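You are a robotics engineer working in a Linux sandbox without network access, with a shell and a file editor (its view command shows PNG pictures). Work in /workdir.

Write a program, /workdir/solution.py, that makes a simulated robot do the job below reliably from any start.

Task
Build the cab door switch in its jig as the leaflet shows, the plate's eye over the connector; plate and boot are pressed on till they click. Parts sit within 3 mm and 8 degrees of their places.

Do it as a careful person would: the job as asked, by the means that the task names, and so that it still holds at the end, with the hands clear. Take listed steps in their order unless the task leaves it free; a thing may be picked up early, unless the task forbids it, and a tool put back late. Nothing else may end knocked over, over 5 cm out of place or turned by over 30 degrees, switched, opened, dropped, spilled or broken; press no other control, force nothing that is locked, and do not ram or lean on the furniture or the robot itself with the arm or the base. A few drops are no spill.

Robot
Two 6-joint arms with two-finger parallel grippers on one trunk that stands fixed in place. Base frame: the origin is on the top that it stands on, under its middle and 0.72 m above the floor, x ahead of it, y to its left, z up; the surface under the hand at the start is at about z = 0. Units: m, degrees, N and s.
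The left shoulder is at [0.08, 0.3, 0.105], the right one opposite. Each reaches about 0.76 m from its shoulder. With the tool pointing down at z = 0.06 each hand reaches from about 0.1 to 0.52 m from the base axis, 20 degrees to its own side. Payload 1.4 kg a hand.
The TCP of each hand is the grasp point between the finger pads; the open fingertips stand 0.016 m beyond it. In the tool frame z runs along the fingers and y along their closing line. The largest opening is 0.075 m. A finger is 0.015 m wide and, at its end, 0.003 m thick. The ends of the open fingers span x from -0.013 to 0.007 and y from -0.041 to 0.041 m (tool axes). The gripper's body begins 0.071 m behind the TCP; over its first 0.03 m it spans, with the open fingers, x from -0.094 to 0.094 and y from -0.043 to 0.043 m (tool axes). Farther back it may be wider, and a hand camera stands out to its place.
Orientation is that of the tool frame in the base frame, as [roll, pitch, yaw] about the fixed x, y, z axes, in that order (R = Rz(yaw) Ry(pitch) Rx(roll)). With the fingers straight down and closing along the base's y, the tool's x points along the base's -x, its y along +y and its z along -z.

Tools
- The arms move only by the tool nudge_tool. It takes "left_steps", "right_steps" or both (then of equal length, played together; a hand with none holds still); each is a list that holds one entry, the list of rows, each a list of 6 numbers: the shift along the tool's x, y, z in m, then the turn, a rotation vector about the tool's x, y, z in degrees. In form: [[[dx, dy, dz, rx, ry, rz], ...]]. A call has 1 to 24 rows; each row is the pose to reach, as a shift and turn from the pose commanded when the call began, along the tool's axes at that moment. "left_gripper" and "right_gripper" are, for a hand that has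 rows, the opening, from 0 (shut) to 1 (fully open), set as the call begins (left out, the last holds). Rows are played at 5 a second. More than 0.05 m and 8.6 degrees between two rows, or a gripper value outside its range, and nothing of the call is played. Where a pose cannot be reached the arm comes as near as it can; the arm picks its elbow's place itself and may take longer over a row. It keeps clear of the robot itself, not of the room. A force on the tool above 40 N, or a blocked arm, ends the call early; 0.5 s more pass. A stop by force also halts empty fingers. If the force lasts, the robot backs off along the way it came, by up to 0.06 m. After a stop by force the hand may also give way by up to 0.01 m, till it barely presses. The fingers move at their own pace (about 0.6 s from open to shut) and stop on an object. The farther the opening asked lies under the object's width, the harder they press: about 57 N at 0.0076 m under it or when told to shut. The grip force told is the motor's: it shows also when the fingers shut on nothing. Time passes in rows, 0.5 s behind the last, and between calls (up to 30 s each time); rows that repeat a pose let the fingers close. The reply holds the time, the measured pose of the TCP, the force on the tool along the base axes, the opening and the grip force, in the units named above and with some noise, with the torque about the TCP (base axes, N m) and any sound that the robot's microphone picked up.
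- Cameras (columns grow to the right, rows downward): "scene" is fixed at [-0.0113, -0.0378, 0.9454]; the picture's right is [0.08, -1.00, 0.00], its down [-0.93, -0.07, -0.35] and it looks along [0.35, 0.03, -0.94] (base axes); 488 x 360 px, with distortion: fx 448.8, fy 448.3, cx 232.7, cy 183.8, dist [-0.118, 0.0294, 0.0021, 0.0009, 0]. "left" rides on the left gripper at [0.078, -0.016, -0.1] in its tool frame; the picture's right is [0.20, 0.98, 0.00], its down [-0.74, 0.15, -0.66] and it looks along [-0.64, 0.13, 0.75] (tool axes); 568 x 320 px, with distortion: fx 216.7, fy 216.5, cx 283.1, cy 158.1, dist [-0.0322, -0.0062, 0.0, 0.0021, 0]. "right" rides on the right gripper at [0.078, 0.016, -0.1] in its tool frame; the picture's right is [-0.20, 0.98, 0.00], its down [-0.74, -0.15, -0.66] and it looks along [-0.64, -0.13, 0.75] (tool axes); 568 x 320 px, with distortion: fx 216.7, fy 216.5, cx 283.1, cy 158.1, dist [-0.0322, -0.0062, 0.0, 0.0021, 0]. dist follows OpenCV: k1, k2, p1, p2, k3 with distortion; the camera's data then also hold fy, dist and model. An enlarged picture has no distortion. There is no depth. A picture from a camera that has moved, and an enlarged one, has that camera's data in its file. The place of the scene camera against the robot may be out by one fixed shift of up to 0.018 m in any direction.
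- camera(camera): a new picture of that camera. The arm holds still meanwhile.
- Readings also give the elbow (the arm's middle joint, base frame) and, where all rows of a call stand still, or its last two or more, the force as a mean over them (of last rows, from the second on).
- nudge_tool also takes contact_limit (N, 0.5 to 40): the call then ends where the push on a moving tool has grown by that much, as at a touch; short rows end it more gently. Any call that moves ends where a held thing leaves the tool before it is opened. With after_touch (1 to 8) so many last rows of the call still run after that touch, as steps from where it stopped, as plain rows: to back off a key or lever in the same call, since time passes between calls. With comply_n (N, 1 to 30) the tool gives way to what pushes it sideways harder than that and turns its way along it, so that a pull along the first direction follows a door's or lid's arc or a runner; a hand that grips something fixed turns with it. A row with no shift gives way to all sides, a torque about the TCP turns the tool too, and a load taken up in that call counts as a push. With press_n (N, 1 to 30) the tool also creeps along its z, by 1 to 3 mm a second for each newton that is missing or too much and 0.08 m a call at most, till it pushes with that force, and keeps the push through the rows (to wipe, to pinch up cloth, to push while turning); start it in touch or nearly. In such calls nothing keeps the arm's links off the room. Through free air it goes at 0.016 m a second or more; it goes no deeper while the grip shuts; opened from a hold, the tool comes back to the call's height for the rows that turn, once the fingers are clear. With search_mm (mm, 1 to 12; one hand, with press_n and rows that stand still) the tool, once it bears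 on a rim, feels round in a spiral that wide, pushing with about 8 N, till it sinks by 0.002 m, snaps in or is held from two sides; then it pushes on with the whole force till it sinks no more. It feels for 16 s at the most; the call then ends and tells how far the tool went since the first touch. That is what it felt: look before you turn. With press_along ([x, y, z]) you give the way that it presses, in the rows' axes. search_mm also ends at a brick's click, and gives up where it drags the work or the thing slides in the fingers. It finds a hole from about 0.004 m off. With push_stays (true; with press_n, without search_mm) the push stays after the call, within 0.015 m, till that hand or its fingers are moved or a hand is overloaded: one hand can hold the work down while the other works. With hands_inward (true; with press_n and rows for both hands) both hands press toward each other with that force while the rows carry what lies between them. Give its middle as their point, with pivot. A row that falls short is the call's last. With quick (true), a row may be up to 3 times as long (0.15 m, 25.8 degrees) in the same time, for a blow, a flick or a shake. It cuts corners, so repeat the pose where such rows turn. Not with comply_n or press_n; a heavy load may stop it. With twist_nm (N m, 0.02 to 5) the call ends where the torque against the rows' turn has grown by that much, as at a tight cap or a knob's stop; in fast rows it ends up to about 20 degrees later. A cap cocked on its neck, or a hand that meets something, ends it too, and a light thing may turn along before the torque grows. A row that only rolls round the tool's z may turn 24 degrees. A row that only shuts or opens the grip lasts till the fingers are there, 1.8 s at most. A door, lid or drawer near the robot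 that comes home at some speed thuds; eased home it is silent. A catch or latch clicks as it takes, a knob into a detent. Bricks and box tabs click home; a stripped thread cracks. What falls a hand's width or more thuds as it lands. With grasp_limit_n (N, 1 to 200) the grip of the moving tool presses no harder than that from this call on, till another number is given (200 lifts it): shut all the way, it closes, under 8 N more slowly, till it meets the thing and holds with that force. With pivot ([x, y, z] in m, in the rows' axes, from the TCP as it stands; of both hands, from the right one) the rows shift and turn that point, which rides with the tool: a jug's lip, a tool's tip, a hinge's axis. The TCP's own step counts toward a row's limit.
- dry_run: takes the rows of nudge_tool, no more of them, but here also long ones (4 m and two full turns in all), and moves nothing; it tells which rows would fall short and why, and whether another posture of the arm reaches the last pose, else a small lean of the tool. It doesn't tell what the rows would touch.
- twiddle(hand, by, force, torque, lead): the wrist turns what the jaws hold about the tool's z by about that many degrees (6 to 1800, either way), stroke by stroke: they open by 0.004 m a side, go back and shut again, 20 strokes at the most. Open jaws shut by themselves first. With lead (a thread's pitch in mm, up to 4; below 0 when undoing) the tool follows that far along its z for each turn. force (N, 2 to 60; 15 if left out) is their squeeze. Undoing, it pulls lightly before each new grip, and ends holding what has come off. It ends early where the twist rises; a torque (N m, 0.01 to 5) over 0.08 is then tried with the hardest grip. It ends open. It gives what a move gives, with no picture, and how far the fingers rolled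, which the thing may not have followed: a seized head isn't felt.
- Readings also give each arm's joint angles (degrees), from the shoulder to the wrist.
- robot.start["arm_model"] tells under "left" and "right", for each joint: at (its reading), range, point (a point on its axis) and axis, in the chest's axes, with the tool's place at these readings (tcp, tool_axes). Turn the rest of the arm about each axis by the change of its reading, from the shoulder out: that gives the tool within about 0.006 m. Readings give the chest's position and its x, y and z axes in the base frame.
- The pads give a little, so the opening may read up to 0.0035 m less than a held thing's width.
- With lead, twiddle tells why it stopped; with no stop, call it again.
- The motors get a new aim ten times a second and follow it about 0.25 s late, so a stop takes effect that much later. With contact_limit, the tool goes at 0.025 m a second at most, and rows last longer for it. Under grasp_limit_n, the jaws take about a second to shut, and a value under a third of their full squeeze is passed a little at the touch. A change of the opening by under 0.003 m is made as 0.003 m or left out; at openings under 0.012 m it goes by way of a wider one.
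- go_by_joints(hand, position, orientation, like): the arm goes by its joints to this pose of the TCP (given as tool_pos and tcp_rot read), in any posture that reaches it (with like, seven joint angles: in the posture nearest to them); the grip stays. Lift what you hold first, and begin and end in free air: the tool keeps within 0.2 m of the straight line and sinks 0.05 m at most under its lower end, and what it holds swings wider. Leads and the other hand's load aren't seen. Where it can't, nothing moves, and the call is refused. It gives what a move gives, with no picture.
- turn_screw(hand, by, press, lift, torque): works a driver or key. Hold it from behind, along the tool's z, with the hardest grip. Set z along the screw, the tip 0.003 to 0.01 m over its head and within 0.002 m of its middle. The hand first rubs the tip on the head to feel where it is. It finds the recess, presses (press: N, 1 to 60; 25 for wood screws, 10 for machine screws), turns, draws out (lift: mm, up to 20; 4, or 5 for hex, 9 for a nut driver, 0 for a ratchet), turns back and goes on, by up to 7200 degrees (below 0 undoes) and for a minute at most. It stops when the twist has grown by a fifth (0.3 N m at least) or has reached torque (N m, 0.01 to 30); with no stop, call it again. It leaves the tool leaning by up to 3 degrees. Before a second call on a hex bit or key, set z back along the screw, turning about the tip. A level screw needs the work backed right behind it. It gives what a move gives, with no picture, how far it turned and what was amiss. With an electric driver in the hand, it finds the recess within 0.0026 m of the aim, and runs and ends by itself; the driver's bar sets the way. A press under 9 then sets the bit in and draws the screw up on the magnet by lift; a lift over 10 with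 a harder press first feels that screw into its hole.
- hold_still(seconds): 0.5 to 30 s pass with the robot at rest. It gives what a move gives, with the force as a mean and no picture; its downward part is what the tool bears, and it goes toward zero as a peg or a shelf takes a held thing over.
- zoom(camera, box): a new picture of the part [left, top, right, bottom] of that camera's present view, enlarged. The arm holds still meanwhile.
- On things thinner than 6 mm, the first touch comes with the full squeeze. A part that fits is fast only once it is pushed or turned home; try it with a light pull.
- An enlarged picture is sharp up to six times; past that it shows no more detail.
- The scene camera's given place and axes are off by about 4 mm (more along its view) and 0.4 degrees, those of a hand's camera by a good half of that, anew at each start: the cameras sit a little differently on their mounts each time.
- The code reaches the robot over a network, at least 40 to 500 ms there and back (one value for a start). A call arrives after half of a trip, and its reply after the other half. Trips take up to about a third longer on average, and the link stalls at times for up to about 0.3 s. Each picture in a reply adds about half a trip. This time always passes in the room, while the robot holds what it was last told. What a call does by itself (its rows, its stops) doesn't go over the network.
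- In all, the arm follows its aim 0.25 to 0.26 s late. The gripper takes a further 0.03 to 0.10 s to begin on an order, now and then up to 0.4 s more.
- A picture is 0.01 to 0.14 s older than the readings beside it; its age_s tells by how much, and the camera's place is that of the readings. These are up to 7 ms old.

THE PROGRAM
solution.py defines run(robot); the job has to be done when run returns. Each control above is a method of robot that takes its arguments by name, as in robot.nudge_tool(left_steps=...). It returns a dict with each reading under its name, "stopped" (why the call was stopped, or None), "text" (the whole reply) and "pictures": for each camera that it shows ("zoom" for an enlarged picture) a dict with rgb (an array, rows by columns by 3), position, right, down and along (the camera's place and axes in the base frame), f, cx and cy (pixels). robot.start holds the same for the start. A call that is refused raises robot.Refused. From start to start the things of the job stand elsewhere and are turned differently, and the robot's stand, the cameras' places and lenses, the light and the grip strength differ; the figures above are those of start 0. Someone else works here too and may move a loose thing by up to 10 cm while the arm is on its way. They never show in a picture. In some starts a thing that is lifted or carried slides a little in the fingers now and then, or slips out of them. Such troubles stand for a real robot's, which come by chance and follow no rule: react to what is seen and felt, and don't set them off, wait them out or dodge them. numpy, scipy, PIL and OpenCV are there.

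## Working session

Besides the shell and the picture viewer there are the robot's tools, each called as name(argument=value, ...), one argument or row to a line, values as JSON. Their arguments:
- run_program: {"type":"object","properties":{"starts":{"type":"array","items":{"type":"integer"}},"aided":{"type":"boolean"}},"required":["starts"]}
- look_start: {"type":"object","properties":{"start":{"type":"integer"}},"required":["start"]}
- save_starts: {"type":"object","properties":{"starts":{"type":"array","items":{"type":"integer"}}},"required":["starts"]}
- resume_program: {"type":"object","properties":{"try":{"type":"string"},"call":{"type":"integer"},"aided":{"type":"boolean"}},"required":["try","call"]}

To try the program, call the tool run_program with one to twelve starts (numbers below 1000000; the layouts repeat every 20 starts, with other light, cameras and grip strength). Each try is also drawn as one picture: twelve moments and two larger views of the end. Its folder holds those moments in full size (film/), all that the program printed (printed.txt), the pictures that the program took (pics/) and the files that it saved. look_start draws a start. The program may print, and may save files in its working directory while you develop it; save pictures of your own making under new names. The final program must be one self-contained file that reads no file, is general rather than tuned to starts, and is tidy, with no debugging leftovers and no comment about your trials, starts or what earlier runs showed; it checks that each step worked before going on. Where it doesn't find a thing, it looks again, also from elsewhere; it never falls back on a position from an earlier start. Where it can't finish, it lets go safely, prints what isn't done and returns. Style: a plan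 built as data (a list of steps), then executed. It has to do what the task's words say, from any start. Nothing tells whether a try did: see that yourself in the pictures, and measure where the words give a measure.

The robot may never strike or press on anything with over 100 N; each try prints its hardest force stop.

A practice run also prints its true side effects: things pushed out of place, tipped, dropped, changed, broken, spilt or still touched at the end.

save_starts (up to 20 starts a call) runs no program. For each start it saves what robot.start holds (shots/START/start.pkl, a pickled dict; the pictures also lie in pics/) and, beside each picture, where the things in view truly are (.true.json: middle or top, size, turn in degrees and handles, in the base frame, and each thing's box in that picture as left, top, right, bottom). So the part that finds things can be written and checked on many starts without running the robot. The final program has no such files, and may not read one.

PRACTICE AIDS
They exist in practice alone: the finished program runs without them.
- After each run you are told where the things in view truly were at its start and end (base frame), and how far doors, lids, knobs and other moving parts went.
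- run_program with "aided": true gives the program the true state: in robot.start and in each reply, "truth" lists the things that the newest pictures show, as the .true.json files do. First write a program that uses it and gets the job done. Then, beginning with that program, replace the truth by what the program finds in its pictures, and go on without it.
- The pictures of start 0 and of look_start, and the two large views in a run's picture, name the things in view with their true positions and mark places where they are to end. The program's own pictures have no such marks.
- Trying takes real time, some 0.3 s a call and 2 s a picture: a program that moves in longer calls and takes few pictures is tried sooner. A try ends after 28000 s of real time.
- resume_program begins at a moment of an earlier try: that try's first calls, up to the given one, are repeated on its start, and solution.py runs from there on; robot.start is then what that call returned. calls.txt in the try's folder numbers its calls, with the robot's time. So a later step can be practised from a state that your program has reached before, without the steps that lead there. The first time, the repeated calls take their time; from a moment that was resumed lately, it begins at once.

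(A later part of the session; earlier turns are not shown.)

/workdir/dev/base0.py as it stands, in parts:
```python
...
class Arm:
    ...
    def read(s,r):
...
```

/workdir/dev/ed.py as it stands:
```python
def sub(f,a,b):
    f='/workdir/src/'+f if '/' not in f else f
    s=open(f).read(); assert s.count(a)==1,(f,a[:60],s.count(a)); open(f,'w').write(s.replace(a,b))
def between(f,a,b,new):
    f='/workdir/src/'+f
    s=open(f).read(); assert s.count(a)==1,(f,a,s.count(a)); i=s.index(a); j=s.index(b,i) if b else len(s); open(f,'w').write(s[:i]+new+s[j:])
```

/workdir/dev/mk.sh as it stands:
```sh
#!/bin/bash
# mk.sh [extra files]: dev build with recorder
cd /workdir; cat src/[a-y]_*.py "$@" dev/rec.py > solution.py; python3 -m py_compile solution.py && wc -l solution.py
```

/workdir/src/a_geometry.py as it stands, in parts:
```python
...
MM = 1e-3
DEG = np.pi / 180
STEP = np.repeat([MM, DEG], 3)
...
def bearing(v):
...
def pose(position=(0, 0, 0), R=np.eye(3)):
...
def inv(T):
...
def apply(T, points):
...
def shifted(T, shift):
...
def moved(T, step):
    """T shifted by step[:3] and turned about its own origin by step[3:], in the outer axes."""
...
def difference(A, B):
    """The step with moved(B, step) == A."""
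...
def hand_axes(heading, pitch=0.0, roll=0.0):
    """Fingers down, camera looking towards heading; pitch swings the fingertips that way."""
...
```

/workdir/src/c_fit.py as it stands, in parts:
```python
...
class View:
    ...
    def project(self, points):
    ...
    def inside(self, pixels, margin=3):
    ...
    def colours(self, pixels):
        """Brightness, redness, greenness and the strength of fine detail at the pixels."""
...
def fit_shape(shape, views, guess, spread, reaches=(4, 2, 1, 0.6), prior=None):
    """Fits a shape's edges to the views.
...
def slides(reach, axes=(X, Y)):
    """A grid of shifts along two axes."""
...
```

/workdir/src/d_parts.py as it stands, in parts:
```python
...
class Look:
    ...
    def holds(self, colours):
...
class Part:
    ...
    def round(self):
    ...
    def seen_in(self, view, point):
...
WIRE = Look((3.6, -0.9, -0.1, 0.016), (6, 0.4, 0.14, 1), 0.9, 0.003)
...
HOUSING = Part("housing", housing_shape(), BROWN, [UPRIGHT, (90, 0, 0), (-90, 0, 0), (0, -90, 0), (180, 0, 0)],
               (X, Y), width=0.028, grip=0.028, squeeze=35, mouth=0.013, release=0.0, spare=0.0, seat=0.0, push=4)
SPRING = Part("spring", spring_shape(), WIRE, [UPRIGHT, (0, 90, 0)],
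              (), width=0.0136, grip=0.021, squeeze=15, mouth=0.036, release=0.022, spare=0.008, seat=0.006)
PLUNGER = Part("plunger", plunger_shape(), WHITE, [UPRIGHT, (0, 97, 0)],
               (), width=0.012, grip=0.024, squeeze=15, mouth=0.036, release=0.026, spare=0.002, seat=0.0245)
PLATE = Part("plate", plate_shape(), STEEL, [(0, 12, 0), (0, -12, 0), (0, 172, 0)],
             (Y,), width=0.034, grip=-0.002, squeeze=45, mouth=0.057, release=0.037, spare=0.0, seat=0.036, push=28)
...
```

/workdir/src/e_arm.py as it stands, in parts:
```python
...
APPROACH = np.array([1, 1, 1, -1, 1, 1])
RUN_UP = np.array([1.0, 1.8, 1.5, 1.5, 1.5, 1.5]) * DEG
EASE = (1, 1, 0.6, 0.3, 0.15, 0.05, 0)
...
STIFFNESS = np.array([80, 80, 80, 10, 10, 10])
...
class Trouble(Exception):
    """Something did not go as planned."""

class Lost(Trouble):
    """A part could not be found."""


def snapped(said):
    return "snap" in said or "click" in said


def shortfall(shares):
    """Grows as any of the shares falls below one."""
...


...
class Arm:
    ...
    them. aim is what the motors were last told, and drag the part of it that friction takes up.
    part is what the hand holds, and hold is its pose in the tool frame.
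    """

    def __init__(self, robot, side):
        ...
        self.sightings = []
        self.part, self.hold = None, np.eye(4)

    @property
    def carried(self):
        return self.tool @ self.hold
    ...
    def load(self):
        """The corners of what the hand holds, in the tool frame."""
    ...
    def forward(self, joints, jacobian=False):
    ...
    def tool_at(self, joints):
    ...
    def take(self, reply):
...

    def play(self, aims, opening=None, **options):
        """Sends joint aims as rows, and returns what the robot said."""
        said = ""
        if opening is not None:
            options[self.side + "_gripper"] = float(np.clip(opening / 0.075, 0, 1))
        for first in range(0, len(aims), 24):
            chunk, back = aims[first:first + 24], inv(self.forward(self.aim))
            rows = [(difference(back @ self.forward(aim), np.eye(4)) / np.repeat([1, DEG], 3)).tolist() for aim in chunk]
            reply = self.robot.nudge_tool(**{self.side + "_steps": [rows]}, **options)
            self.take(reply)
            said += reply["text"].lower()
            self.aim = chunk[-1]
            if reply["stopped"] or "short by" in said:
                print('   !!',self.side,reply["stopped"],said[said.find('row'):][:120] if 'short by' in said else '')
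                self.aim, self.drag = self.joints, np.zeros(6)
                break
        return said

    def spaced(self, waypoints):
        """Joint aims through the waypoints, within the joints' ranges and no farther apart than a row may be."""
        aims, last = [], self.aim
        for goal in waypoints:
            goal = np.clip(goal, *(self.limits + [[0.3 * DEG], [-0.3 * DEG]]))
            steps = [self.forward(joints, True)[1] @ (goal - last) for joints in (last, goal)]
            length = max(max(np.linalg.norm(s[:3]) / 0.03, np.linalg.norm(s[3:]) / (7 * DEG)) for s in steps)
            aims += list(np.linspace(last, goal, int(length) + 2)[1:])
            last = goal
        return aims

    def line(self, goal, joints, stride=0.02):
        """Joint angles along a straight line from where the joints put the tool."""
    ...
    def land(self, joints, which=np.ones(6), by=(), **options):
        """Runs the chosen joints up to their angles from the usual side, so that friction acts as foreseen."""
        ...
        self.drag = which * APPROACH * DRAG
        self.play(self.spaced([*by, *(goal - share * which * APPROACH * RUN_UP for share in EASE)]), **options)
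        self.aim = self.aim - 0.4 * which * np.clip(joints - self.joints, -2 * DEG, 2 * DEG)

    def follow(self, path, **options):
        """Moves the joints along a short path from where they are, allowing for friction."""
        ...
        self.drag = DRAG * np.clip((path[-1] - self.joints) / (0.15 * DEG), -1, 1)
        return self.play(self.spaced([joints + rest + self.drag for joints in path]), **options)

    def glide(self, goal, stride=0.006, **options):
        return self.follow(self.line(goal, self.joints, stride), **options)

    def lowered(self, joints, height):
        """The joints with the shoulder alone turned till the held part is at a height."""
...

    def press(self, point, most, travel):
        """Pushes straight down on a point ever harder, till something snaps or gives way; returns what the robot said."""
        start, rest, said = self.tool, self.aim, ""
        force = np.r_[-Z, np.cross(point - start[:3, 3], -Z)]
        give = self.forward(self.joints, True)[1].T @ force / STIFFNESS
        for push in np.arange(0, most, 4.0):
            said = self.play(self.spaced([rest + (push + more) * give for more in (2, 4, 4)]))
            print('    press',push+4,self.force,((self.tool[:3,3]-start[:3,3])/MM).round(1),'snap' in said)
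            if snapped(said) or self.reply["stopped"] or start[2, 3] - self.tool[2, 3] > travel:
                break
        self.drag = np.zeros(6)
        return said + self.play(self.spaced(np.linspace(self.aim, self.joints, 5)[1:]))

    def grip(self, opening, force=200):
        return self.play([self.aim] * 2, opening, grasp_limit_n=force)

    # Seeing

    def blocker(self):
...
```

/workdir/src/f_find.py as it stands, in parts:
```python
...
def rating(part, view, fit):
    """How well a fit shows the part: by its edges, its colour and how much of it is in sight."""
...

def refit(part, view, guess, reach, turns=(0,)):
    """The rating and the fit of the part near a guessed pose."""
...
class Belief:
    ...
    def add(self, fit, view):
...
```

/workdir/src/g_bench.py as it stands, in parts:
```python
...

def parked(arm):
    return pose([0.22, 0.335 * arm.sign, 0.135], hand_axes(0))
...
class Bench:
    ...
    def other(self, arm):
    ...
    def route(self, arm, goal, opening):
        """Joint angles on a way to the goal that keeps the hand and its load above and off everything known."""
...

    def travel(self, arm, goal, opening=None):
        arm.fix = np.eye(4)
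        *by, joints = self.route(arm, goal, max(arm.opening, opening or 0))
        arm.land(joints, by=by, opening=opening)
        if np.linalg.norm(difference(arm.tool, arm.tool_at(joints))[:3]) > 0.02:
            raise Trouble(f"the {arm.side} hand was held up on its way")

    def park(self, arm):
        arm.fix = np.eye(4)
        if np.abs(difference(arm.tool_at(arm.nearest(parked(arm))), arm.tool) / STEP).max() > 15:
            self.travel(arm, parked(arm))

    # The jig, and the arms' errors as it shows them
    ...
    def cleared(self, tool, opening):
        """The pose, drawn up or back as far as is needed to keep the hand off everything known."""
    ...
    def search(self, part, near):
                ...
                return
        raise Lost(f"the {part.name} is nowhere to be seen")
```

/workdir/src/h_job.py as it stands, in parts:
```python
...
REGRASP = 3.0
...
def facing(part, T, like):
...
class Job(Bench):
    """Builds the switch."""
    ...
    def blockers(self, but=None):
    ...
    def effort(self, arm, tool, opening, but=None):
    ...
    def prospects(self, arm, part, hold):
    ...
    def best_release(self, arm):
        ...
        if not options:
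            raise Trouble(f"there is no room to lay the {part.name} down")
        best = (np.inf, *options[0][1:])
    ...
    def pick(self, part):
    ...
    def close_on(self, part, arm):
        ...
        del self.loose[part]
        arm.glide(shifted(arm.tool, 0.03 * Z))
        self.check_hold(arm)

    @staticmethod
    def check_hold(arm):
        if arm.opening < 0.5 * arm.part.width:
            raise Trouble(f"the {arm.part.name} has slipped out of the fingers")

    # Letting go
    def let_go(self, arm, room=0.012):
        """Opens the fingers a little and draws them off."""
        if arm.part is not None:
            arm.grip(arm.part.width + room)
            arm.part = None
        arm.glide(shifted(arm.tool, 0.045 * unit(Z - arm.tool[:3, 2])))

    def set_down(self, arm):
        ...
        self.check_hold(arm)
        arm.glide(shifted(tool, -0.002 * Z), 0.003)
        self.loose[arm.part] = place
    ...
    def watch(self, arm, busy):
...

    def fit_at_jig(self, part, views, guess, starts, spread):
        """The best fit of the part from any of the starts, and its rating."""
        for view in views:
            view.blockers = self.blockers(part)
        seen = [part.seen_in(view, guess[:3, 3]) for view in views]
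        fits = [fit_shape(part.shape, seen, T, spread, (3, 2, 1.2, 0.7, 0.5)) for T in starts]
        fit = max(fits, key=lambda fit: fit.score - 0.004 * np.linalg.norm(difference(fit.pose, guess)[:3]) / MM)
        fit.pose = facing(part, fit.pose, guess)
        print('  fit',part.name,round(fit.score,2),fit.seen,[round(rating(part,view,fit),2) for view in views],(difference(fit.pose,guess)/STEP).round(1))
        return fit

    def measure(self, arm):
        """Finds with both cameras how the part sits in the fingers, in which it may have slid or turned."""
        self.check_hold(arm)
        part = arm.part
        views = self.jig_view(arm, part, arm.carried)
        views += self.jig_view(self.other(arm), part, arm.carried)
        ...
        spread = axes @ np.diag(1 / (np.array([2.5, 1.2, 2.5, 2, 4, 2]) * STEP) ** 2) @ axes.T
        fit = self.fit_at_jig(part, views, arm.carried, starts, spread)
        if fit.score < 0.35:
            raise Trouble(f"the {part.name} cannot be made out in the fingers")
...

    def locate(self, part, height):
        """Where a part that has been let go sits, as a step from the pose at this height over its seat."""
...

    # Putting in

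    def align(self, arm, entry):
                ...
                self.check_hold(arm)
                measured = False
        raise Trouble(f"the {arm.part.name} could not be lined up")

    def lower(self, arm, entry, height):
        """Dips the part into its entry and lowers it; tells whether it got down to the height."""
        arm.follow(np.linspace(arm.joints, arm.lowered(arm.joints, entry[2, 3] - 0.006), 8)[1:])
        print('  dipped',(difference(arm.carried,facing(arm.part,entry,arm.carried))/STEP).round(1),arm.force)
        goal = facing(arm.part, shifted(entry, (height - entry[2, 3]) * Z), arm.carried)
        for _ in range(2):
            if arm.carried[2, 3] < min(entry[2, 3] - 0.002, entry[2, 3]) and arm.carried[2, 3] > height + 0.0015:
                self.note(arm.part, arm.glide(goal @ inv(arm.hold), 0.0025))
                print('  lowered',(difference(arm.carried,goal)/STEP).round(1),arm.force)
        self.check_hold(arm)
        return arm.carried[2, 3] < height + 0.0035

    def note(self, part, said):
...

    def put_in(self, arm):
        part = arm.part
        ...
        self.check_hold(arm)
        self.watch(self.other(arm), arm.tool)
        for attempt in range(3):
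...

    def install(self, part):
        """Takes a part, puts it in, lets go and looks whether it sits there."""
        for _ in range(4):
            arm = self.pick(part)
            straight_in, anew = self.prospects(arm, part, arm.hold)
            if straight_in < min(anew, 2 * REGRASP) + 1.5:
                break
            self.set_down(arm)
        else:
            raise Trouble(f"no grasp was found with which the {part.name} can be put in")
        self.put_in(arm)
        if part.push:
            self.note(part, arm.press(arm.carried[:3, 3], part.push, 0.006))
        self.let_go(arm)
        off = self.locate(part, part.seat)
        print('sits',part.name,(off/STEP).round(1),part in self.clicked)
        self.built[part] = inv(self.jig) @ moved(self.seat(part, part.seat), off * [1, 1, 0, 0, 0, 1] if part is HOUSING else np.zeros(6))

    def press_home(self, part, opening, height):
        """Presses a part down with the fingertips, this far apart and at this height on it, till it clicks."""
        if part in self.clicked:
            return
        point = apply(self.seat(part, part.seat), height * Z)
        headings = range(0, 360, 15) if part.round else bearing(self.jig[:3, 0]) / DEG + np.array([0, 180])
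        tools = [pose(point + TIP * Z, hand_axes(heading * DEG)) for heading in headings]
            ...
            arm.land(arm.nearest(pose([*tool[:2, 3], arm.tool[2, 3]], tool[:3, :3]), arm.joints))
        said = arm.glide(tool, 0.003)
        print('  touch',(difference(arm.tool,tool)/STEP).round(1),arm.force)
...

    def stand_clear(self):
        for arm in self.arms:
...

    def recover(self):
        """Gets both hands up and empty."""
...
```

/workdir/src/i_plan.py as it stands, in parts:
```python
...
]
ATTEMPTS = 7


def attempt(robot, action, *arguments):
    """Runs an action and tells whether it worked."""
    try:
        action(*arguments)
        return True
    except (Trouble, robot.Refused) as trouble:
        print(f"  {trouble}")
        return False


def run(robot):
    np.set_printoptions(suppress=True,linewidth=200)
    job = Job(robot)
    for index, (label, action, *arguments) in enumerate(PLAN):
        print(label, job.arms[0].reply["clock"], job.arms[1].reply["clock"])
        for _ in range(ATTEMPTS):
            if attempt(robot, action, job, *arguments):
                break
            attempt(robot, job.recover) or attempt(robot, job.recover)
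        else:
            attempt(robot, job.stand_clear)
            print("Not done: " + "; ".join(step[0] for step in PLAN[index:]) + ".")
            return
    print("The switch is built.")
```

```bash
cd /workdir; cat > tmp/e1.py <<'E'
exec(open('/workdir/dev/ed.py').read())
# --- arm: clicks and slips are noted centrally
between('e_arm.py','def snapped(said):','def shortfall','')
sub('e_arm.py','''class Lost(Trouble):
    """A part could not be found."""


''','')
sub('g_bench.py','raise Lost(','raise Trouble(')
sub('e_arm.py','''    part is what the hand holds, and hold is its pose in the tool frame.
''','''    part is what the hand holds, and hold is its pose in the tool frame. heard_click stays set from
    a click till it is cleared.
''')
sub('e_arm.py','''        self.part, self.hold = None, np.eye(4)

''','''        self.part, self.hold = None, np.eye(4)
        self.heard_click = False

''')
between('e_arm.py','    def play(self','    def spaced','''    def play(self, aims, opening=None, **options):
        """Sends joint aims as rows, and tells whether all of them were played."""
        if opening is not None:
            options[self.side + "_gripper"] = float(np.clip(opening / 0.075, 0, 1))
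        for first in range(0, len(aims), 24):
            chunk, back = aims[first:first + 24], inv(self.forward(self.aim))
            rows = [(difference(back @ self.forward(aim), np.eye(4)) / np.repeat([1, DEG], 3)).tolist() for aim in chunk]
            reply = self.robot.nudge_tool(**{self.side + "_steps": [rows]}, **options)
            self.take(reply)
            said = reply["text"].lower()
            self.heard_click |= "snap" in said or "click" in said
            self.aim = chunk[-1]
            if reply["stopped"] or "short by" in said:
                print('   !!',self.side,reply["stopped"],said[said.find('row'):][:120] if 'short by' in said else '')
                self.aim, self.drag = self.joints, np.zeros(6)
                if "held thing left" in said:
                    self.lose_hold()
                return False
        return True

    def check_hold(self):
        if self.part is not None and self.opening < 0.5 * self.part.width:
            self.lose_hold()

    def lose_hold(self):
        part, self.part = self.part, None
        if part is not None:
            raise Slip(part, (self.tool @ self.hold)[:3, 3])

''')
sub('e_arm.py','''def shortfall(shares)''','''class Slip(Trouble):
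    """A part has left the fingers near a place."""

    def __init__(self, part, place):
        super().__init__(f"the {part.name} has slipped out of the fingers")
        self.place = place


def shortfall(shares)''')
sub('e_arm.py','''        self.play(self.spaced([*by, *(goal - share * which * APPROACH * RUN_UP for share in EASE)]), **options)
        self.aim = self.aim - 0.4 * which * np.clip(joints - self.joints, -2 * DEG, 2 * DEG)
''','''        if self.play(self.spaced([*by, *(goal - share * which * APPROACH * RUN_UP for share in EASE)]), **options):
            self.aim = self.aim - 0.4 * which * np.clip(joints - self.joints, -2 * DEG, 2 * DEG)
        self.check_hold()
''')
sub('e_arm.py','''        return self.play(self.spaced([joints + rest + self.drag for joints in path]), **options)
''','''        self.play(self.spaced([joints + rest + self.drag for joints in path]), **options)
        self.check_hold()
''')
sub('e_arm.py','''        return self.follow(self.line''','''        self.follow(self.line''')
between('e_arm.py','    def press(self','    # Seeing','''    def press(self, point, most, travel):
        """Pushes straight down on a point ever harder, till something clicks or gives way, and eases off again."""
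        start, rest = self.tool, self.aim
        force = np.r_[-Z, np.cross(point - start[:3, 3], -Z)]
        give = self.forward(self.joints, True)[1].T @ force / STIFFNESS
        for push in np.arange(0, most, 4.0):
            if self.heard_click or start[2, 3] - self.tool[2, 3] > travel:
                break
            if not self.play(self.spaced([rest + (push + more) * give for more in (2, 4, 4)])):
                break
            print('    press',push+4,self.force,((self.tool[:3,3]-start[:3,3])/MM).round(1),self.heard_click)
        self.drag = np.zeros(6)
        self.play(self.spaced(np.linspace(self.aim, self.joints, 5)[1:]))

    def grip(self, opening, force=200):
        self.play([self.aim] * 2, opening, grasp_limit_n=force)

''')
between('g_bench.py','    def travel(self','    def park','''    def travel(self, arm, goal, opening=None):
        arm.fix = np.eye(4)
        for _ in range(2):
            *by, joints = self.route(arm, goal, max(arm.opening, opening or 0))
            arm.land(joints, by=by, opening=opening)
            if np.linalg.norm(difference(arm.tool, arm.tool_at(joints))[:3]) < 0.02:
                return
            if arm.reply["stopped"]:
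                break
        raise Trouble(f"the {arm.side} hand was held up on its way")

''')
# --- job
sub('h_job.py','''        arm.glide(shifted(arm.tool, 0.03 * Z))
        self.check_hold(arm)

    @staticmethod
    def check_hold(arm):
        if arm.opening < 0.5 * arm.part.width:
            raise Trouble(f"the {arm.part.name} has slipped out of the fingers")
''','''        arm.glide(shifted(arm.tool, 0.03 * Z))
''')
sub('h_job.py','''        if arm.part is not None:
            arm.grip(arm.part.width + room)
            arm.part = None
''','''        part, arm.part = arm.part, None
        if part is not None:
            arm.grip(part.width + room)
''')
sub('h_job.py','''        self.check_hold(arm)
        arm.glide(shifted(tool, -0.002 * Z), 0.003)''','''        arm.glide(shifted(tool, -0.002 * Z), 0.003)''')
sub('h_job.py','''        self.check_hold(arm)
        part = arm.part
        views = self.jig_view''','''        part = arm.part
        views = self.jig_view''')
sub('h_job.py','''                self.check_hold(arm)
                measured = False''','''                measured = False''')
sub('h_job.py','''        self.check_hold(arm)
        self.watch(''','''        self.watch(''')
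between('h_job.py','    def locate(self','    # Putting in','''    def look_down(self, arm, swing=0):
        """Brings a hand's camera to look steeply down on the jig, and the other's to look from the side."""
        heading = bearing(self.jig[:3, 3] - arm.base)
        tools = [pose(self.jig[:3, 3] + 0.115 * Z, hand_axes(heading + arm.sign * a * DEG)) for a in np.array([0, -25, 25]) - swing]
        tool = self.cleared(min(tools, key=lambda tool: np.floor(self.effort(arm, tool, 0.075))), 0.075)
        self.watch(self.other(arm), tool)
        self.travel(arm, tool, 0.075)

    def locate(self, part):
        """How far a part that has been let go is from its seat, or None if the cameras do not show it there."""
        seat = self.seat(part, part.seat)
        views = [view for arm in self.arms for view in self.jig_view(arm, part, seat)]
        if part is SPRING:
            return np.zeros(6) if any(shows_spring(view, self.seat(part, 0)) for view in views) else None
        starts = [shifted(seat, rise * MM * Z) for rise in (0, -3, 3, 6, 9)]
        value, fit = self.fit_at_jig(part, views, seat, starts, np.array([1.5, 1.5, 3, 3, 3, 3]) * STEP)
        off = difference(fit.pose, seat)
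        limits = np.array([3, 3, 2.5, 4, 4, 6] if part is HOUSING else [3.5, 3.5, 3.5 if part is PLUNGER else 11, 12, 12, 9])
        return off if value > 0.36 and np.all(np.abs(off) < limits * STEP) and off[2] > -0.003 else None

    def sits(self, part, arm):
        """Tells whether a part sits in its place, looking again from above if it does not seem to."""
        off = self.locate(part)
        if off is None:
            self.look_down(arm)
            off = self.locate(part)
        print('sits',part.name,None if off is None else (off/STEP).round(1),arm.heard_click)
        self.built.pop(part, None)
        if off is None:
            self.trail = self.jig[:3, 3]
            return False
        play = off * [1, 1, 0, 0, 0, 1] if part is HOUSING else np.zeros(6)
        self.built[part] = inv(self.jig) @ moved(self.seat(part, part.seat), play)
        flush = part is PLATE and off[2] < 0.0015 and np.abs(off[3:5]).max() < 2 * DEG
        if flush or arm.heard_click and off[2] < 0.003:
            self.clicked.add(part)
        return True

''')
between('h_job.py','    def fit_at_jig','    def measure','''    def fit_at_jig(self, part, views, guess, starts, spread):
        """The rating and the best fit of the part from any of the starts."""
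        for view in views:
            view.blockers = self.blockers(part)
        seen = [part.seen_in(view, guess[:3, 3]) for view in views]
        fits = [fit_shape(part.shape, seen, T, spread, (3, 2, 1.2, 0.7, 0.5)) for T in starts]
        rated = [(max([0] + [rating(part, view, fit) for view in views]), fit) for fit in fits]
        value, fit = max(rated, key=lambda item: item[0] + item[1].score - 8 * np.linalg.norm(difference(item[1].pose, guess)[:3]))
        fit.pose = facing(part, fit.pose, guess)
        print('  fit',part.name,round(fit.score,2),fit.seen,[round(rating(part,view,fit),2) for view in views],(difference(fit.pose,guess)/STEP).round(1))
        return value, fit

''')
sub('h_job.py','''        fit = self.fit_at_jig(part, views, arm.carried, starts, spread)
''','''        fit = self.fit_at_jig(part, views, arm.carried, starts, spread)[1]
''')
between('h_job.py','    def lower(self','    def put_in','''    def lower(self, arm, entry, height):
        """Dips the part into its entry and lowers it; tells whether it got down to the height."""
        arm.follow(np.linspace(arm.joints, arm.lowered(arm.joints, entry[2, 3] - 0.005), 8)[1:])
        print('  dipped',(difference(arm.carried,facing(arm.part,entry,arm.carried))/STEP).round(1),arm.force)
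        goal = facing(arm.part, shifted(entry, (height - entry[2, 3]) * Z), arm.carried)
        for _ in range(2):
            if height + 0.0015 < arm.carried[2, 3] < entry[2, 3] - 0.0015:
                arm.glide(goal @ inv(arm.hold), 0.0025)
                print('  lowered',(difference(arm.carried,goal)/STEP).round(1),arm.force)
        return arm.carried[2, 3] < height + 0.0035

''')
between('h_job.py','    def install(self','    def press_home','''    def install(self, part):
        """Takes a part, puts it in, lets go and looks whether it sits there."""
        if part not in self.loose and np.linalg.norm((self.trail - self.jig[:3, 3])[:2]) < 0.05:
            arm = min(self.arms, key=lambda arm: np.linalg.norm(arm.tool[:3, 3] - self.trail))
            self.look_down(arm)
            if self.sits(part, arm):
                return
        for _ in range(4):
            arm = self.pick(part)
            straight_in, anew = self.prospects(arm, part, arm.hold)
            if straight_in < min(anew, 2 * REGRASP) + 1.5:
                break
            self.set_down(arm)
        else:
            raise Trouble(f"no grasp was found with which the {part.name} can be put in")
        arm.heard_click = False
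        self.put_in(arm)
        if part.push:
            arm.press(arm.carried[:3, 3], part.push, 0.006)
        self.let_go(arm)
        if not self.sits(part, arm):
            raise Trouble(f"the {part.name} does not sit in its place")

''')
sub('h_job.py','''        if part in self.clicked:
            return
        point''','''        if part not in self.built:
            self.install(part)
        if part in self.clicked:
            return
        point''')
between('h_job.py','        said = arm.glide(tool, 0.003)','    def stand_clear','''        arm.heard_click = False
        arm.glide(tool, 0.003)
        print('  touch',(difference(arm.tool,tool)/STEP).round(1),arm.force)
        arm.press(point, 34, 0.012)
        self.let_go(arm)
        if not self.sits(part, arm) or part not in self.clicked:
            raise Trouble(f"the {part.name} has not clicked home")

''')
between('h_job.py','    def recover(self',None,'''    def recover(self, trouble):
        """Gets both hands up and empty."""
        if isinstance(trouble, Slip):
            self.trail = trouble.place
        for arm in self.arms:
            if arm.part is None and arm.opening < 0.04:
                arm.grip(arm.opening + 0.008)
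            if arm.tool[2, 3] < 0.11:
                arm.glide(shifted(arm.tool, 0.04 * Z))
        for arm in self.arms:
            if arm.part is not None:
                self.set_down(arm)
''')
between('i_plan.py','def attempt(',None,'''def attempt(robot, action, *arguments):
    """Runs an action, and gives the trouble that ended it, if any."""
    try:
        action(*arguments)
    except (Trouble, robot.Refused) as trouble:
        print(f"  {trouble}")
        return trouble
    return None


def carry_out(robot, job, action, arguments):
    """Runs a step till it works, freeing the hands after each trouble; tells whether it worked."""
    for _ in range(ATTEMPTS):
        trouble = attempt(robot, action, job, *arguments)
        if trouble is None:
            return True
        for _ in range(3):
            trouble = trouble and attempt(robot, job.recover, trouble)
    return False


def run(robot):
    np.set_printoptions(suppress=True,linewidth=200)
    job = Job(robot)
    for index, (label, action, *arguments) in enumerate(PLAN):
        print(label, job.arms[0].reply["clock"], job.arms[1].reply["clock"])
        if not carry_out(robot, job, action, arguments):
            attempt(robot, job.stand_clear)
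            print("Not done: " + "; ".join(step[0] for step in PLAN[index:]) + ".")
            return
    print("The switch is built.")
''')
sub('i_plan.py','ATTEMPTS = 7','ATTEMPTS = 10')
sub('f_find.py','''def refit(part''','''def shows_spring(view, housing):
    """Whether the coil shows down the bore of the housing at this pose, and nowhere over its top."""
    def wiry(points):
        points = apply(housing, points)
        points = points[view.inside(view.project(points))]
        return WIRE.holds(view.colours(view.project(points))).mean() if len(points) > 40 else np.nan
    grid, eye = slides(0.013), apply(inv(housing), view.eye)
    radii = np.linalg.norm(grid, axis=1)
    coil, top = grid[radii < 0.0065] + 0.03 * Z, grid[np.abs(radii - 0.0115) < 0.001] + 0.0358 * Z
    mouth = coil + (eye - coil) * 0.0058 / (eye[2] - 0.03)
    print('    spring',wiry(coil[np.linalg.norm(mouth[:, :2], axis=1) < 0.008]),wiry(top))
    return wiry(coil[np.linalg.norm(mouth[:, :2], axis=1) < 0.008]) > 0.35 and wiry(top) < 0.12


def refit(part''')
sub('d_parts.py','squeeze=15, mouth=0.036, release=0.026','squeeze=15, mouth=0.033, release=0.026')
E
python3 tmp/e1.py && grep -n "check_hold\|self.note\|snapped\|Lost" src/*.py; bash dev/mk.sh; grep -h -i -o "[^.]*\(snap\|click\)[^.]*" <(python3 - <<'E'
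import pickle
for n in ('016_start102','016_start110'):
    for e in pickle.load(open(f'/workdir/runs/{n}/log.pkl','rb')):
        for l in e['r'].get('text','').split('\n'):
            if 'snap' in l.lower() or 'click' in l.lower() or 'thud' in l.lower(): print(l)
E
)
```

```text
src/e_arm.py:163:    def check_hold(self):
src/e_arm.py:199:        self.check_hold()
src/e_arm.py:206:        self.check_hold()
1874 solution.py
heard: snap
heard: snap
heard: snap
heard: snap
```

```bash
cd /workdir; cat > tmp/e2.py <<'E'
exec(open('/workdir/dev/ed.py').read())
sub('h_job.py','''        if part not in self.loose and np.linalg.norm((self.trail''','''        for arm in self.arms:
            arm.heard_click = False
        if part not in self.loose and np.linalg.norm((self.trail''')
sub('h_job.py','''        arm.heard_click = False
        self.put_in(arm)''','''        self.put_in(arm)''')
E
python3 tmp/e2.py; bash dev/mk.sh; python3 -m pyflakes solution.py 2>/dev/null | head
```

```text
1875 solution.py
```

run_program(
  starts=[120,121,123,124,125,126,127,131,133,134,135,139],
  aided=true,
)

```text
start 120: the program ran to its end; ended at 572 s after 310 calls; force stops 0; side effects: none; picture: runs/017_start120/film.png
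truly, at the start (base frame, m): brown switch housing middle [0.293, -0.046, 0.018], turned -62.0 degrees; coil spring middle [0.441, 0.177, 0.013], turned -111.0 degrees; white plunger middle [0.44, 0.074, 0.015], turned -130.0 degrees; steel switch plate middle [0.186, -0.009, 0.006], turned -108.0 degrees; black rubber boot middle [0.169, -0.113, 0.011], turned -22.0 degrees; boot tip middle [0.388, 0.31, 0.018], slid to 0.0 (shut 0.0, open 0.004); grey switch cover middle [0.401, 0.306, 0.008], turned -16.0 degrees; boot tip middle [0.378, 0.38, 0.018], slid to 0.0 (shut 0.0, open 0.004); grey switch cover middle [0.392, 0.381, 0.008], turned 6.0 degrees; grey switch cover middle [0.291, 0.308, 0.008], turned 11.0 degrees; small kit board middle [0.338, 0.195, 0.011], turned -90.0 degrees; grey switch cover middle [0.282, 0.373, 0.008], turned -10.0 degrees; red thumb screw middle [0.418, 0.49, 0.024], turned -90.0 degrees; red thumb screw middle [0.418, 0.53, 0.024], turned -90.0 degrees; screw holder middle [0.418, 0.55, 0.008], turned -90.0 degrees; red thumb screw middle [0.418, 0.57, 0.024], turned -90.0 degrees
truly, at the end (base frame, m): brown switch housing middle [0.318, 0.062, 0.03], turned -90.0 degrees; coil spring middle [0.318, 0.069, 0.031], turned -66.0 degrees; white plunger middle [0.318, 0.07, 0.052], turned -84.0 degrees; steel switch plate middle [0.318, 0.052, 0.047], turned -90.0 degrees; black rubber boot middle [0.318, 0.07, 0.061], turned 78.0 degrees; grey switch cover middle [0.282, 0.373, 0.008], turned -10.0 degrees; grey switch cover middle [0.291, 0.308, 0.008], turned 11.0 degrees; boot tip middle [0.378, 0.38, 0.018], slid to 0.0 (shut 0.0, open 0.004); boot tip middle [0.388, 0.31, 0.018], slid to 0.0 (shut 0.0, open 0.004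); grey switch cover middle [0.392, 0.381, 0.008], turned 6.0 degrees; small kit board middle [0.338, 0.195, 0.011], turned -90.0 degrees; grey switch cover middle [0.401, 0.306, 0.008], turned -16.0 degrees; red thumb screw middle [0.418, 0.49, 0.024], turned -90.0 degrees; red thumb screw middle [0.418, 0.53, 0.024], turned -90.0 degrees; screw holder middle [0.418, 0.55, 0.008], turned -90.0 degrees; red thumb screw middle [0.418, 0.57, 0.024], turned -90.0 degrees
truly, parts that move: boot tip slides from 0 (shut) to 4 (open) mm: 0 at the start, 0 to 0 on the way, 0 at the end
ck 0.77 [ 1.4  1.5 -0.8 -0.6  0.8  0. ]
    track 0.81 [-1.4 -1.1  1.6  0.1 -0.3  0.1]
grasp boot left 0.16 [ 178. -119.   27.] tilt 0 head -120
    track 0.92 [-0.8  1.4  0.3 -1.2 -0.  -3.9]
  at grasp [ -1.1   2.1 -29.7   0.3   0.1   0. ] [-0.4 -0.7  0.3]
    track 0.93 [-0.1 -0.4  0.7 -0.4  0.  -1.3]
  at grasp [ -0.6  -0.6 -20.1  -0.1   0.2   0.2] [-0.2 -1.6  0.8]
    track 0.93 [ 1.4  0.3 -0.3 -0.2  0.1 -0.6]
  at grasp [ -1.1  -1.3 -17.4   0.2  -0.3  -0.2] [ 0.3 -1.  -0.4]
    track 0.94 [ 0.6 -0.3  0.2 -0.1 -0.1 -0.1]
  at grasp [-0.9 -1.1  0.5 -0.2 -0.2 -0.2] [ 0.3 -0.8  0.5]
  opening 20.1 7.5
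  watch 0.66 [ 273. -128.  156.] 1.03
    jig left 0.86 343 [-0.5  0.   0.4 -0.2  0.3 -0. ]
    jig right 0.84 345 [ 1.2  1.2 -4.2 -0.3 -0.  -0.6]
  fit boot 0.54 180 [0.54, 0.24] [ 0.6  1.2 -2.7  0.5  2.4 -0. ]
  miss [-0.4 -1.  -0.  -1.6 -3.5  0. ] gap 12.6 True
  miss [ 1.4  0.1 -0.  -0.1  0.2 -0. ] gap 7.8 False
  miss [ 0.1 -0.1 -0.   0.3 -0.  -0. ] gap 9.5 False
    jig left 0.81 335 [ 0.2 -0.2 -0.4  0.  -0.  -0. ]
    jig right 0.83 377 [ 0.4  0.4  0.2  0.1 -0.2  0. ]
  fit boot 0.79 202 [0.79, 0.33] [ 0.1 -1.1  0.1 -0.2 -3.1  0.1]
  miss [ 0.2  0.8 -0.   0.5  3.  -0. ] gap 10.0 True
  miss [ 0.1  1.  -0.   0.2  0.   0. ] gap 9.4 False
    jig left 0.83 340 [-0.3 -0.1  0.   0.   0.  -0. ]
    jig right 0.84 377 [ 0.1  0.1  0.2  0.  -0.   0. ]
  fit boot 0.78 204 [0.78, 0.33] [ 0.2  0.1  0.1  0.2 -0.5  0. ]
  miss [-0.3  0.8 -0.   0.   0.6 -0. ] gap 9.4 True
  dipped [-0.  -0.1 -3.9  0.5 -0.   0. ] [ 0.1  0.1 -1.1]
  lowered [ 0.5  0.2  0.5  0.1 -0.1 -0.1] [ 1.7 -0.7  0.5]
    jig right 0.81 377 [ 0.3  0.2  0.5  0.1 -0.1  0. ]
    jig left 0.81 346 [-0.1  2.5 -0.   0.   0.2  0.2]
  fit boot 0.71 311 [0.63, 0.66] [-0.3 -0.7  2.6  0.3  0.5  0. ]
sits boot [-0.3 -0.7  2.6  0.3  0.5  0. ] False
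press the boot till it clicks 531.8 546.1
    jig left 0.85 381 [-0.7 -0.3  0.7  0.1  0.3 -0. ]
  touch [ 0.2 -0.7  3.3 -0.2 -0.2  0.1] [ 1.1 -0.7  4.6]
    press 4.0 [ 0.7 -0.5  8.9] [-0.2 -0.2 -0.4] False
    press 8.0 [ 0.7  0.8 12.1] [-0.1 -0.  -0.5] False
    press 12.0 [-0.5  0.4 15. ] [-0.3 -0.3 -0.9] False
    press 16.0 [-0.1  0.3 18.1] [-0.1 -0.3 -2.2] True
    jig right 0.84 376 [ 0.5  0.1  0.8  0.1 -0.1 -0. ]
    jig left 0.83 389 [-0.4  0.7 -0.5  0.   0.1  0. ]
  fit boot 0.7 302 [0.57, 0.61] [ 0.4 -0.4  1.3 -0.8 -1.6  0. ]
sits boot [ 0.4 -0.4  1.3 -0.8 -1.6  0. ] True
take the hands away 531.8 560.3
The switch is built.
calls 311 pics 116 cpu 77 True

start 121: the program ran to its end; ended at 482 s after 252 calls; force stops 0; side effects: none; picture: runs/017_start121/film.png
truly, at the start (base frame, m): brown switch housing middle [0.428, 0.032, 0.018], turned 155.0 degrees; coil spring middle [0.444, 0.199, 0.013], turned 51.0 degrees; white plunger middle [0.351, -0.123, 0.015], turned 57.0 degrees; steel switch plate middle [0.304, 0.185, 0.009], turned 45.0 degrees; black rubber boot middle [0.364, -0.178, 0.011], turned 117.0 degrees; boot tip middle [0.388, 0.31, 0.018], slid to 0.0 (shut 0.0, open 0.004); grey switch cover middle [0.401, 0.306, 0.008], turned -16.0 degrees; boot tip middle [0.378, 0.38, 0.018], slid to 0.0 (shut 0.0, open 0.004); grey switch cover middle [0.392, 0.381, 0.008], turned 6.0 degrees; small kit board middle [0.335, 0.228, 0.011], turned -75.0 degrees; grey switch cover middle [0.291, 0.308, 0.008], turned 11.0 degrees; grey switch cover middle [0.282, 0.373, 0.008], turned -10.0 degrees; red thumb screw middle [0.418, 0.49, 0.024], turned -90.0 degrees; red thumb screw middle [0.418, 0.53, 0.024],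 turned -90.0 degrees; screw holder middle [0.418, 0.55, 0.008], turned -90.0 degrees; red thumb screw middle [0.418, 0.57, 0.024], turned -90.0 degrees
truly, at the end (base frame, m): brown switch housing middle [0.318, 0.062, 0.03], turned -90.0 degrees; coil spring middle [0.318, 0.07, 0.031], turned 35.0 degrees; steel switch plate middle [0.318, 0.052, 0.047], turned -90.0 degrees; black rubber boot middle [0.318, 0.07, 0.061], turned 160.0 degrees; grey switch cover middle [0.291, 0.308, 0.008], turned 11.0 degrees; grey switch cover middle [0.282, 0.373, 0.008], turned -10.0 degrees; small kit board middle [0.335, 0.229, 0.011], turned -75.0 degrees; boot tip middle [0.378, 0.38, 0.018], slid to 0.0 (shut 0.0, open 0.004); boot tip middle [0.388, 0.31, 0.018], slid to 0.0 (shut 0.0, open 0.004); grey switch cover middle [0.392, 0.381, 0.008], turned 6.0 degrees; grey switch cover middle [0.401, 0.306, 0.008], turned -16.0 degrees; red thumb screw middle [0.418, 0.49, 0.024], turned -90.0 degrees; red thumb screw middle [0.418, 0.53, 0.024], turned -90.0 degrees; screw holder middle [0.418, 0.55, 0.008], turned -90.0 degrees; red thumb screw middle [0.418, 0.57, 0.024], turned -90.0 degrees; leaflet middle [0.587, 0.55, 0.133], turned -90.0 degrees
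truly, parts that move: boot tip slides from 0 (shut) to 4 (open) mm: 0 at the start, 0 to 0 on the way, 0 at the end
  track 0.91 [ 0.1 -0.8  0.  -0.  -0.1  0.1]
  at grasp [  0.1   1.2 -14.9  -0.2   0.   -0.2] [-0.3  0.8  0.9]
    track 0.87 [ 0.1 -0.7  0.2 -0.2 -0.2  0.3]
  at grasp [0.7 0.8 1.  0.1 0.  0. ] [-0.1  0.   0. ]
  opening 20.3 7.0
  watch 0.84 [205. 231. 158.] 0.96
    jig right 0.74 319 [ 1.4  0.5 -0.1  0.1  0.1 -0.1]
    jig left 0.75 326 [ 0.5  1.9 -5.   0.1  0.7  0.5]
  fit boot 0.5 138 [0.5, 0.19] [ 0.6 -0.6  0.2 -0.7  1.7 -0. ]
  miss [ 1.3  1.8 -0.   2.5 -2.5 -0. ] gap 13.8 True
  miss [-1.4 -0.4 -0.  -0.1  0.  -0. ] gap 9.7 False
  miss [-0.3 -0.2 -0.   0.1  0.2  0. ] gap 8.6 False
    jig right 0.73 331 [-1.   0.3  0.3 -0.1 -0.1 -0.1]
    jig left 0.72 351 [-0.5  0.3  0.1  0.1  0.2  0.1]
  fit boot 0.55 141 [0.55, 0.22] [ 0.3  0.3 -0.2  0.5 -1.2 -0. ]
  miss [-1.7 -0.1 -0.  -0.5  1.4  0. ] gap 8.1 True
  miss [ 0.4 -0.  -0.  -0.   0.1 -0. ] gap 8.7 False
    jig right 0.73 321 [ 0.6 -0.1 -0.2  0.   0.   0. ]
    jig left 0.69 353 [-0.   0.1  0.1  0.   0.   0.1]
  fit boot 0.82 159 [0.82, 0.32] [-0.4  0.5  0.1  0.8 -1.4 -0. ]
  miss [ 1.3 -0.6 -0.  -0.8  1.5  0. ] gap 9.0 True
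  miss [-0.3  1.  -0.   0.1  0.2 -0. ] gap 9.0 False
    jig right 0.73 335 [-0.3 -0.   0.1 -0.   0.   0. ]
    jig left 0.71 354 [ 0.1  0.   0.1  0.   0.  -0. ]
  fit boot 0.82 160 [0.82, 0.34] [ 0.2  0.3 -0.1  1.  -0.8  0. ]
  miss [-0.7  0.7 -0.  -1.   1.   0. ] gap 8.9 True
  dipped [ 0.2 -0.7 -4.   0.5 -0.6 -0. ] [-0.5 -0.5  0.7]
  lowered [-0.8  0.4 -0.4 -0.   0.3 -0.1] [ 0.2 -0.8 -0.5]
    jig right 0.76 339 [ 0.8  0.  -0.4  0.1  0.2  0. ]
    jig left 0.59 353 [ 0.1  0.2  0.3  0.  -0.   0.1]
  fit boot 0.68 303 [0.57, 0.55] [-0.8 -0.1  2.1 -0.6  0.3  0. ]
sits boot [-0.8 -0.1  2.1 -0.6  0.3  0. ] False
press the boot till it clicks 447.5 428.2
    jig right 0.74 380 [-0.9 -1.6 -1.  -0.2 -0.1  0.1]
    jig right 0.71 373 [-0.1 -0.2  0.  -0.   0.2 -0. ]
  touch [-0.5 -0.2  4.6  0.4 -0.2 -0.1] [1.  0.5 2.3]
    press 4.0 [0.2 0.  3.6] [ 0.1 -0.2 -0.9] False
    press 8.0 [-0.7  0.   6. ] [ 0.1 -0.7 -1.6] False
    press 12.0 [-0.7 -0.4  9.8] [ 0.2 -0.8 -2.3] False
    press 16.0 [-1.5 -1.  14.3] [ 0.8 -0.7 -3.1] False
    press 20.0 [-1.4 -1.5 17.2] [ 0.4 -1.1 -4.3] True
    jig right 0.72 380 [ 0.5  0.3 -0.3  0.1  0.4 -0.2]
    jig left 0.69 354 [ 0.8 -0.8 -0.   0.5 -0.   0.1]
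  fit boot 0.58 235 [0.48, 0.43] [ 0.4 -0.7  0.1  0.3 -1.  -0. ]
sits boot [ 0.4 -0.7  0.1  0.3 -1.  -0. ] True
take the hands away 469.6 428.2
The switch is built.
calls 253 pics 100 cpu 61 True

start 123: the program ran to its end; ended at 747 s after 390 calls; force stops 0; side effects: none; picture: runs/017_start123/film.png
truly, at the start (base frame, m): brown switch housing middle [0.104, -0.161, 0.018], turned 130.0 degrees; coil spring middle [0.278, -0.192, 0.013], turned 153.0 degrees; white plunger middle [0.194, 0.053, 0.015], turned 66.0 degrees; steel switch plate middle [0.256, -0.105, 0.009], turned 131.0 degrees; black rubber boot middle [0.214, -0.003, 0.011], turned -14.0 degrees; red thumb screw middle [0.418, 0.34, 0.024], turned -90.0 degrees; red thumb screw middle [0.418, 0.38, 0.024], turned -90.0 degrees; boot tip middle [0.378, 0.23, 0.018], slid to 0.0 (shut 0.0, open 0.004); grey switch cover middle [0.392, 0.231, 0.008], turned 6.0 degrees; red thumb screw middle [0.418, 0.42, 0.024], turned -90.0 degrees; screw holder middle [0.418, 0.4, 0.008], turned -90.0 degrees; boot tip middle [0.388, 0.16, 0.018], slid to 0.0 (shut 0.0, open 0.004); grey switch cover middle [0.401, 0.156, 0.008], turned -16.0 degrees; leaflet middle [0.587, 0.4, 0.133], turned -90.0 degrees; leaflet middle [0.571, -0.126, 0.133], turned -91.0 degrees; small kit board middle [0.338, 0.045, 0.011], turned -90.0 degrees
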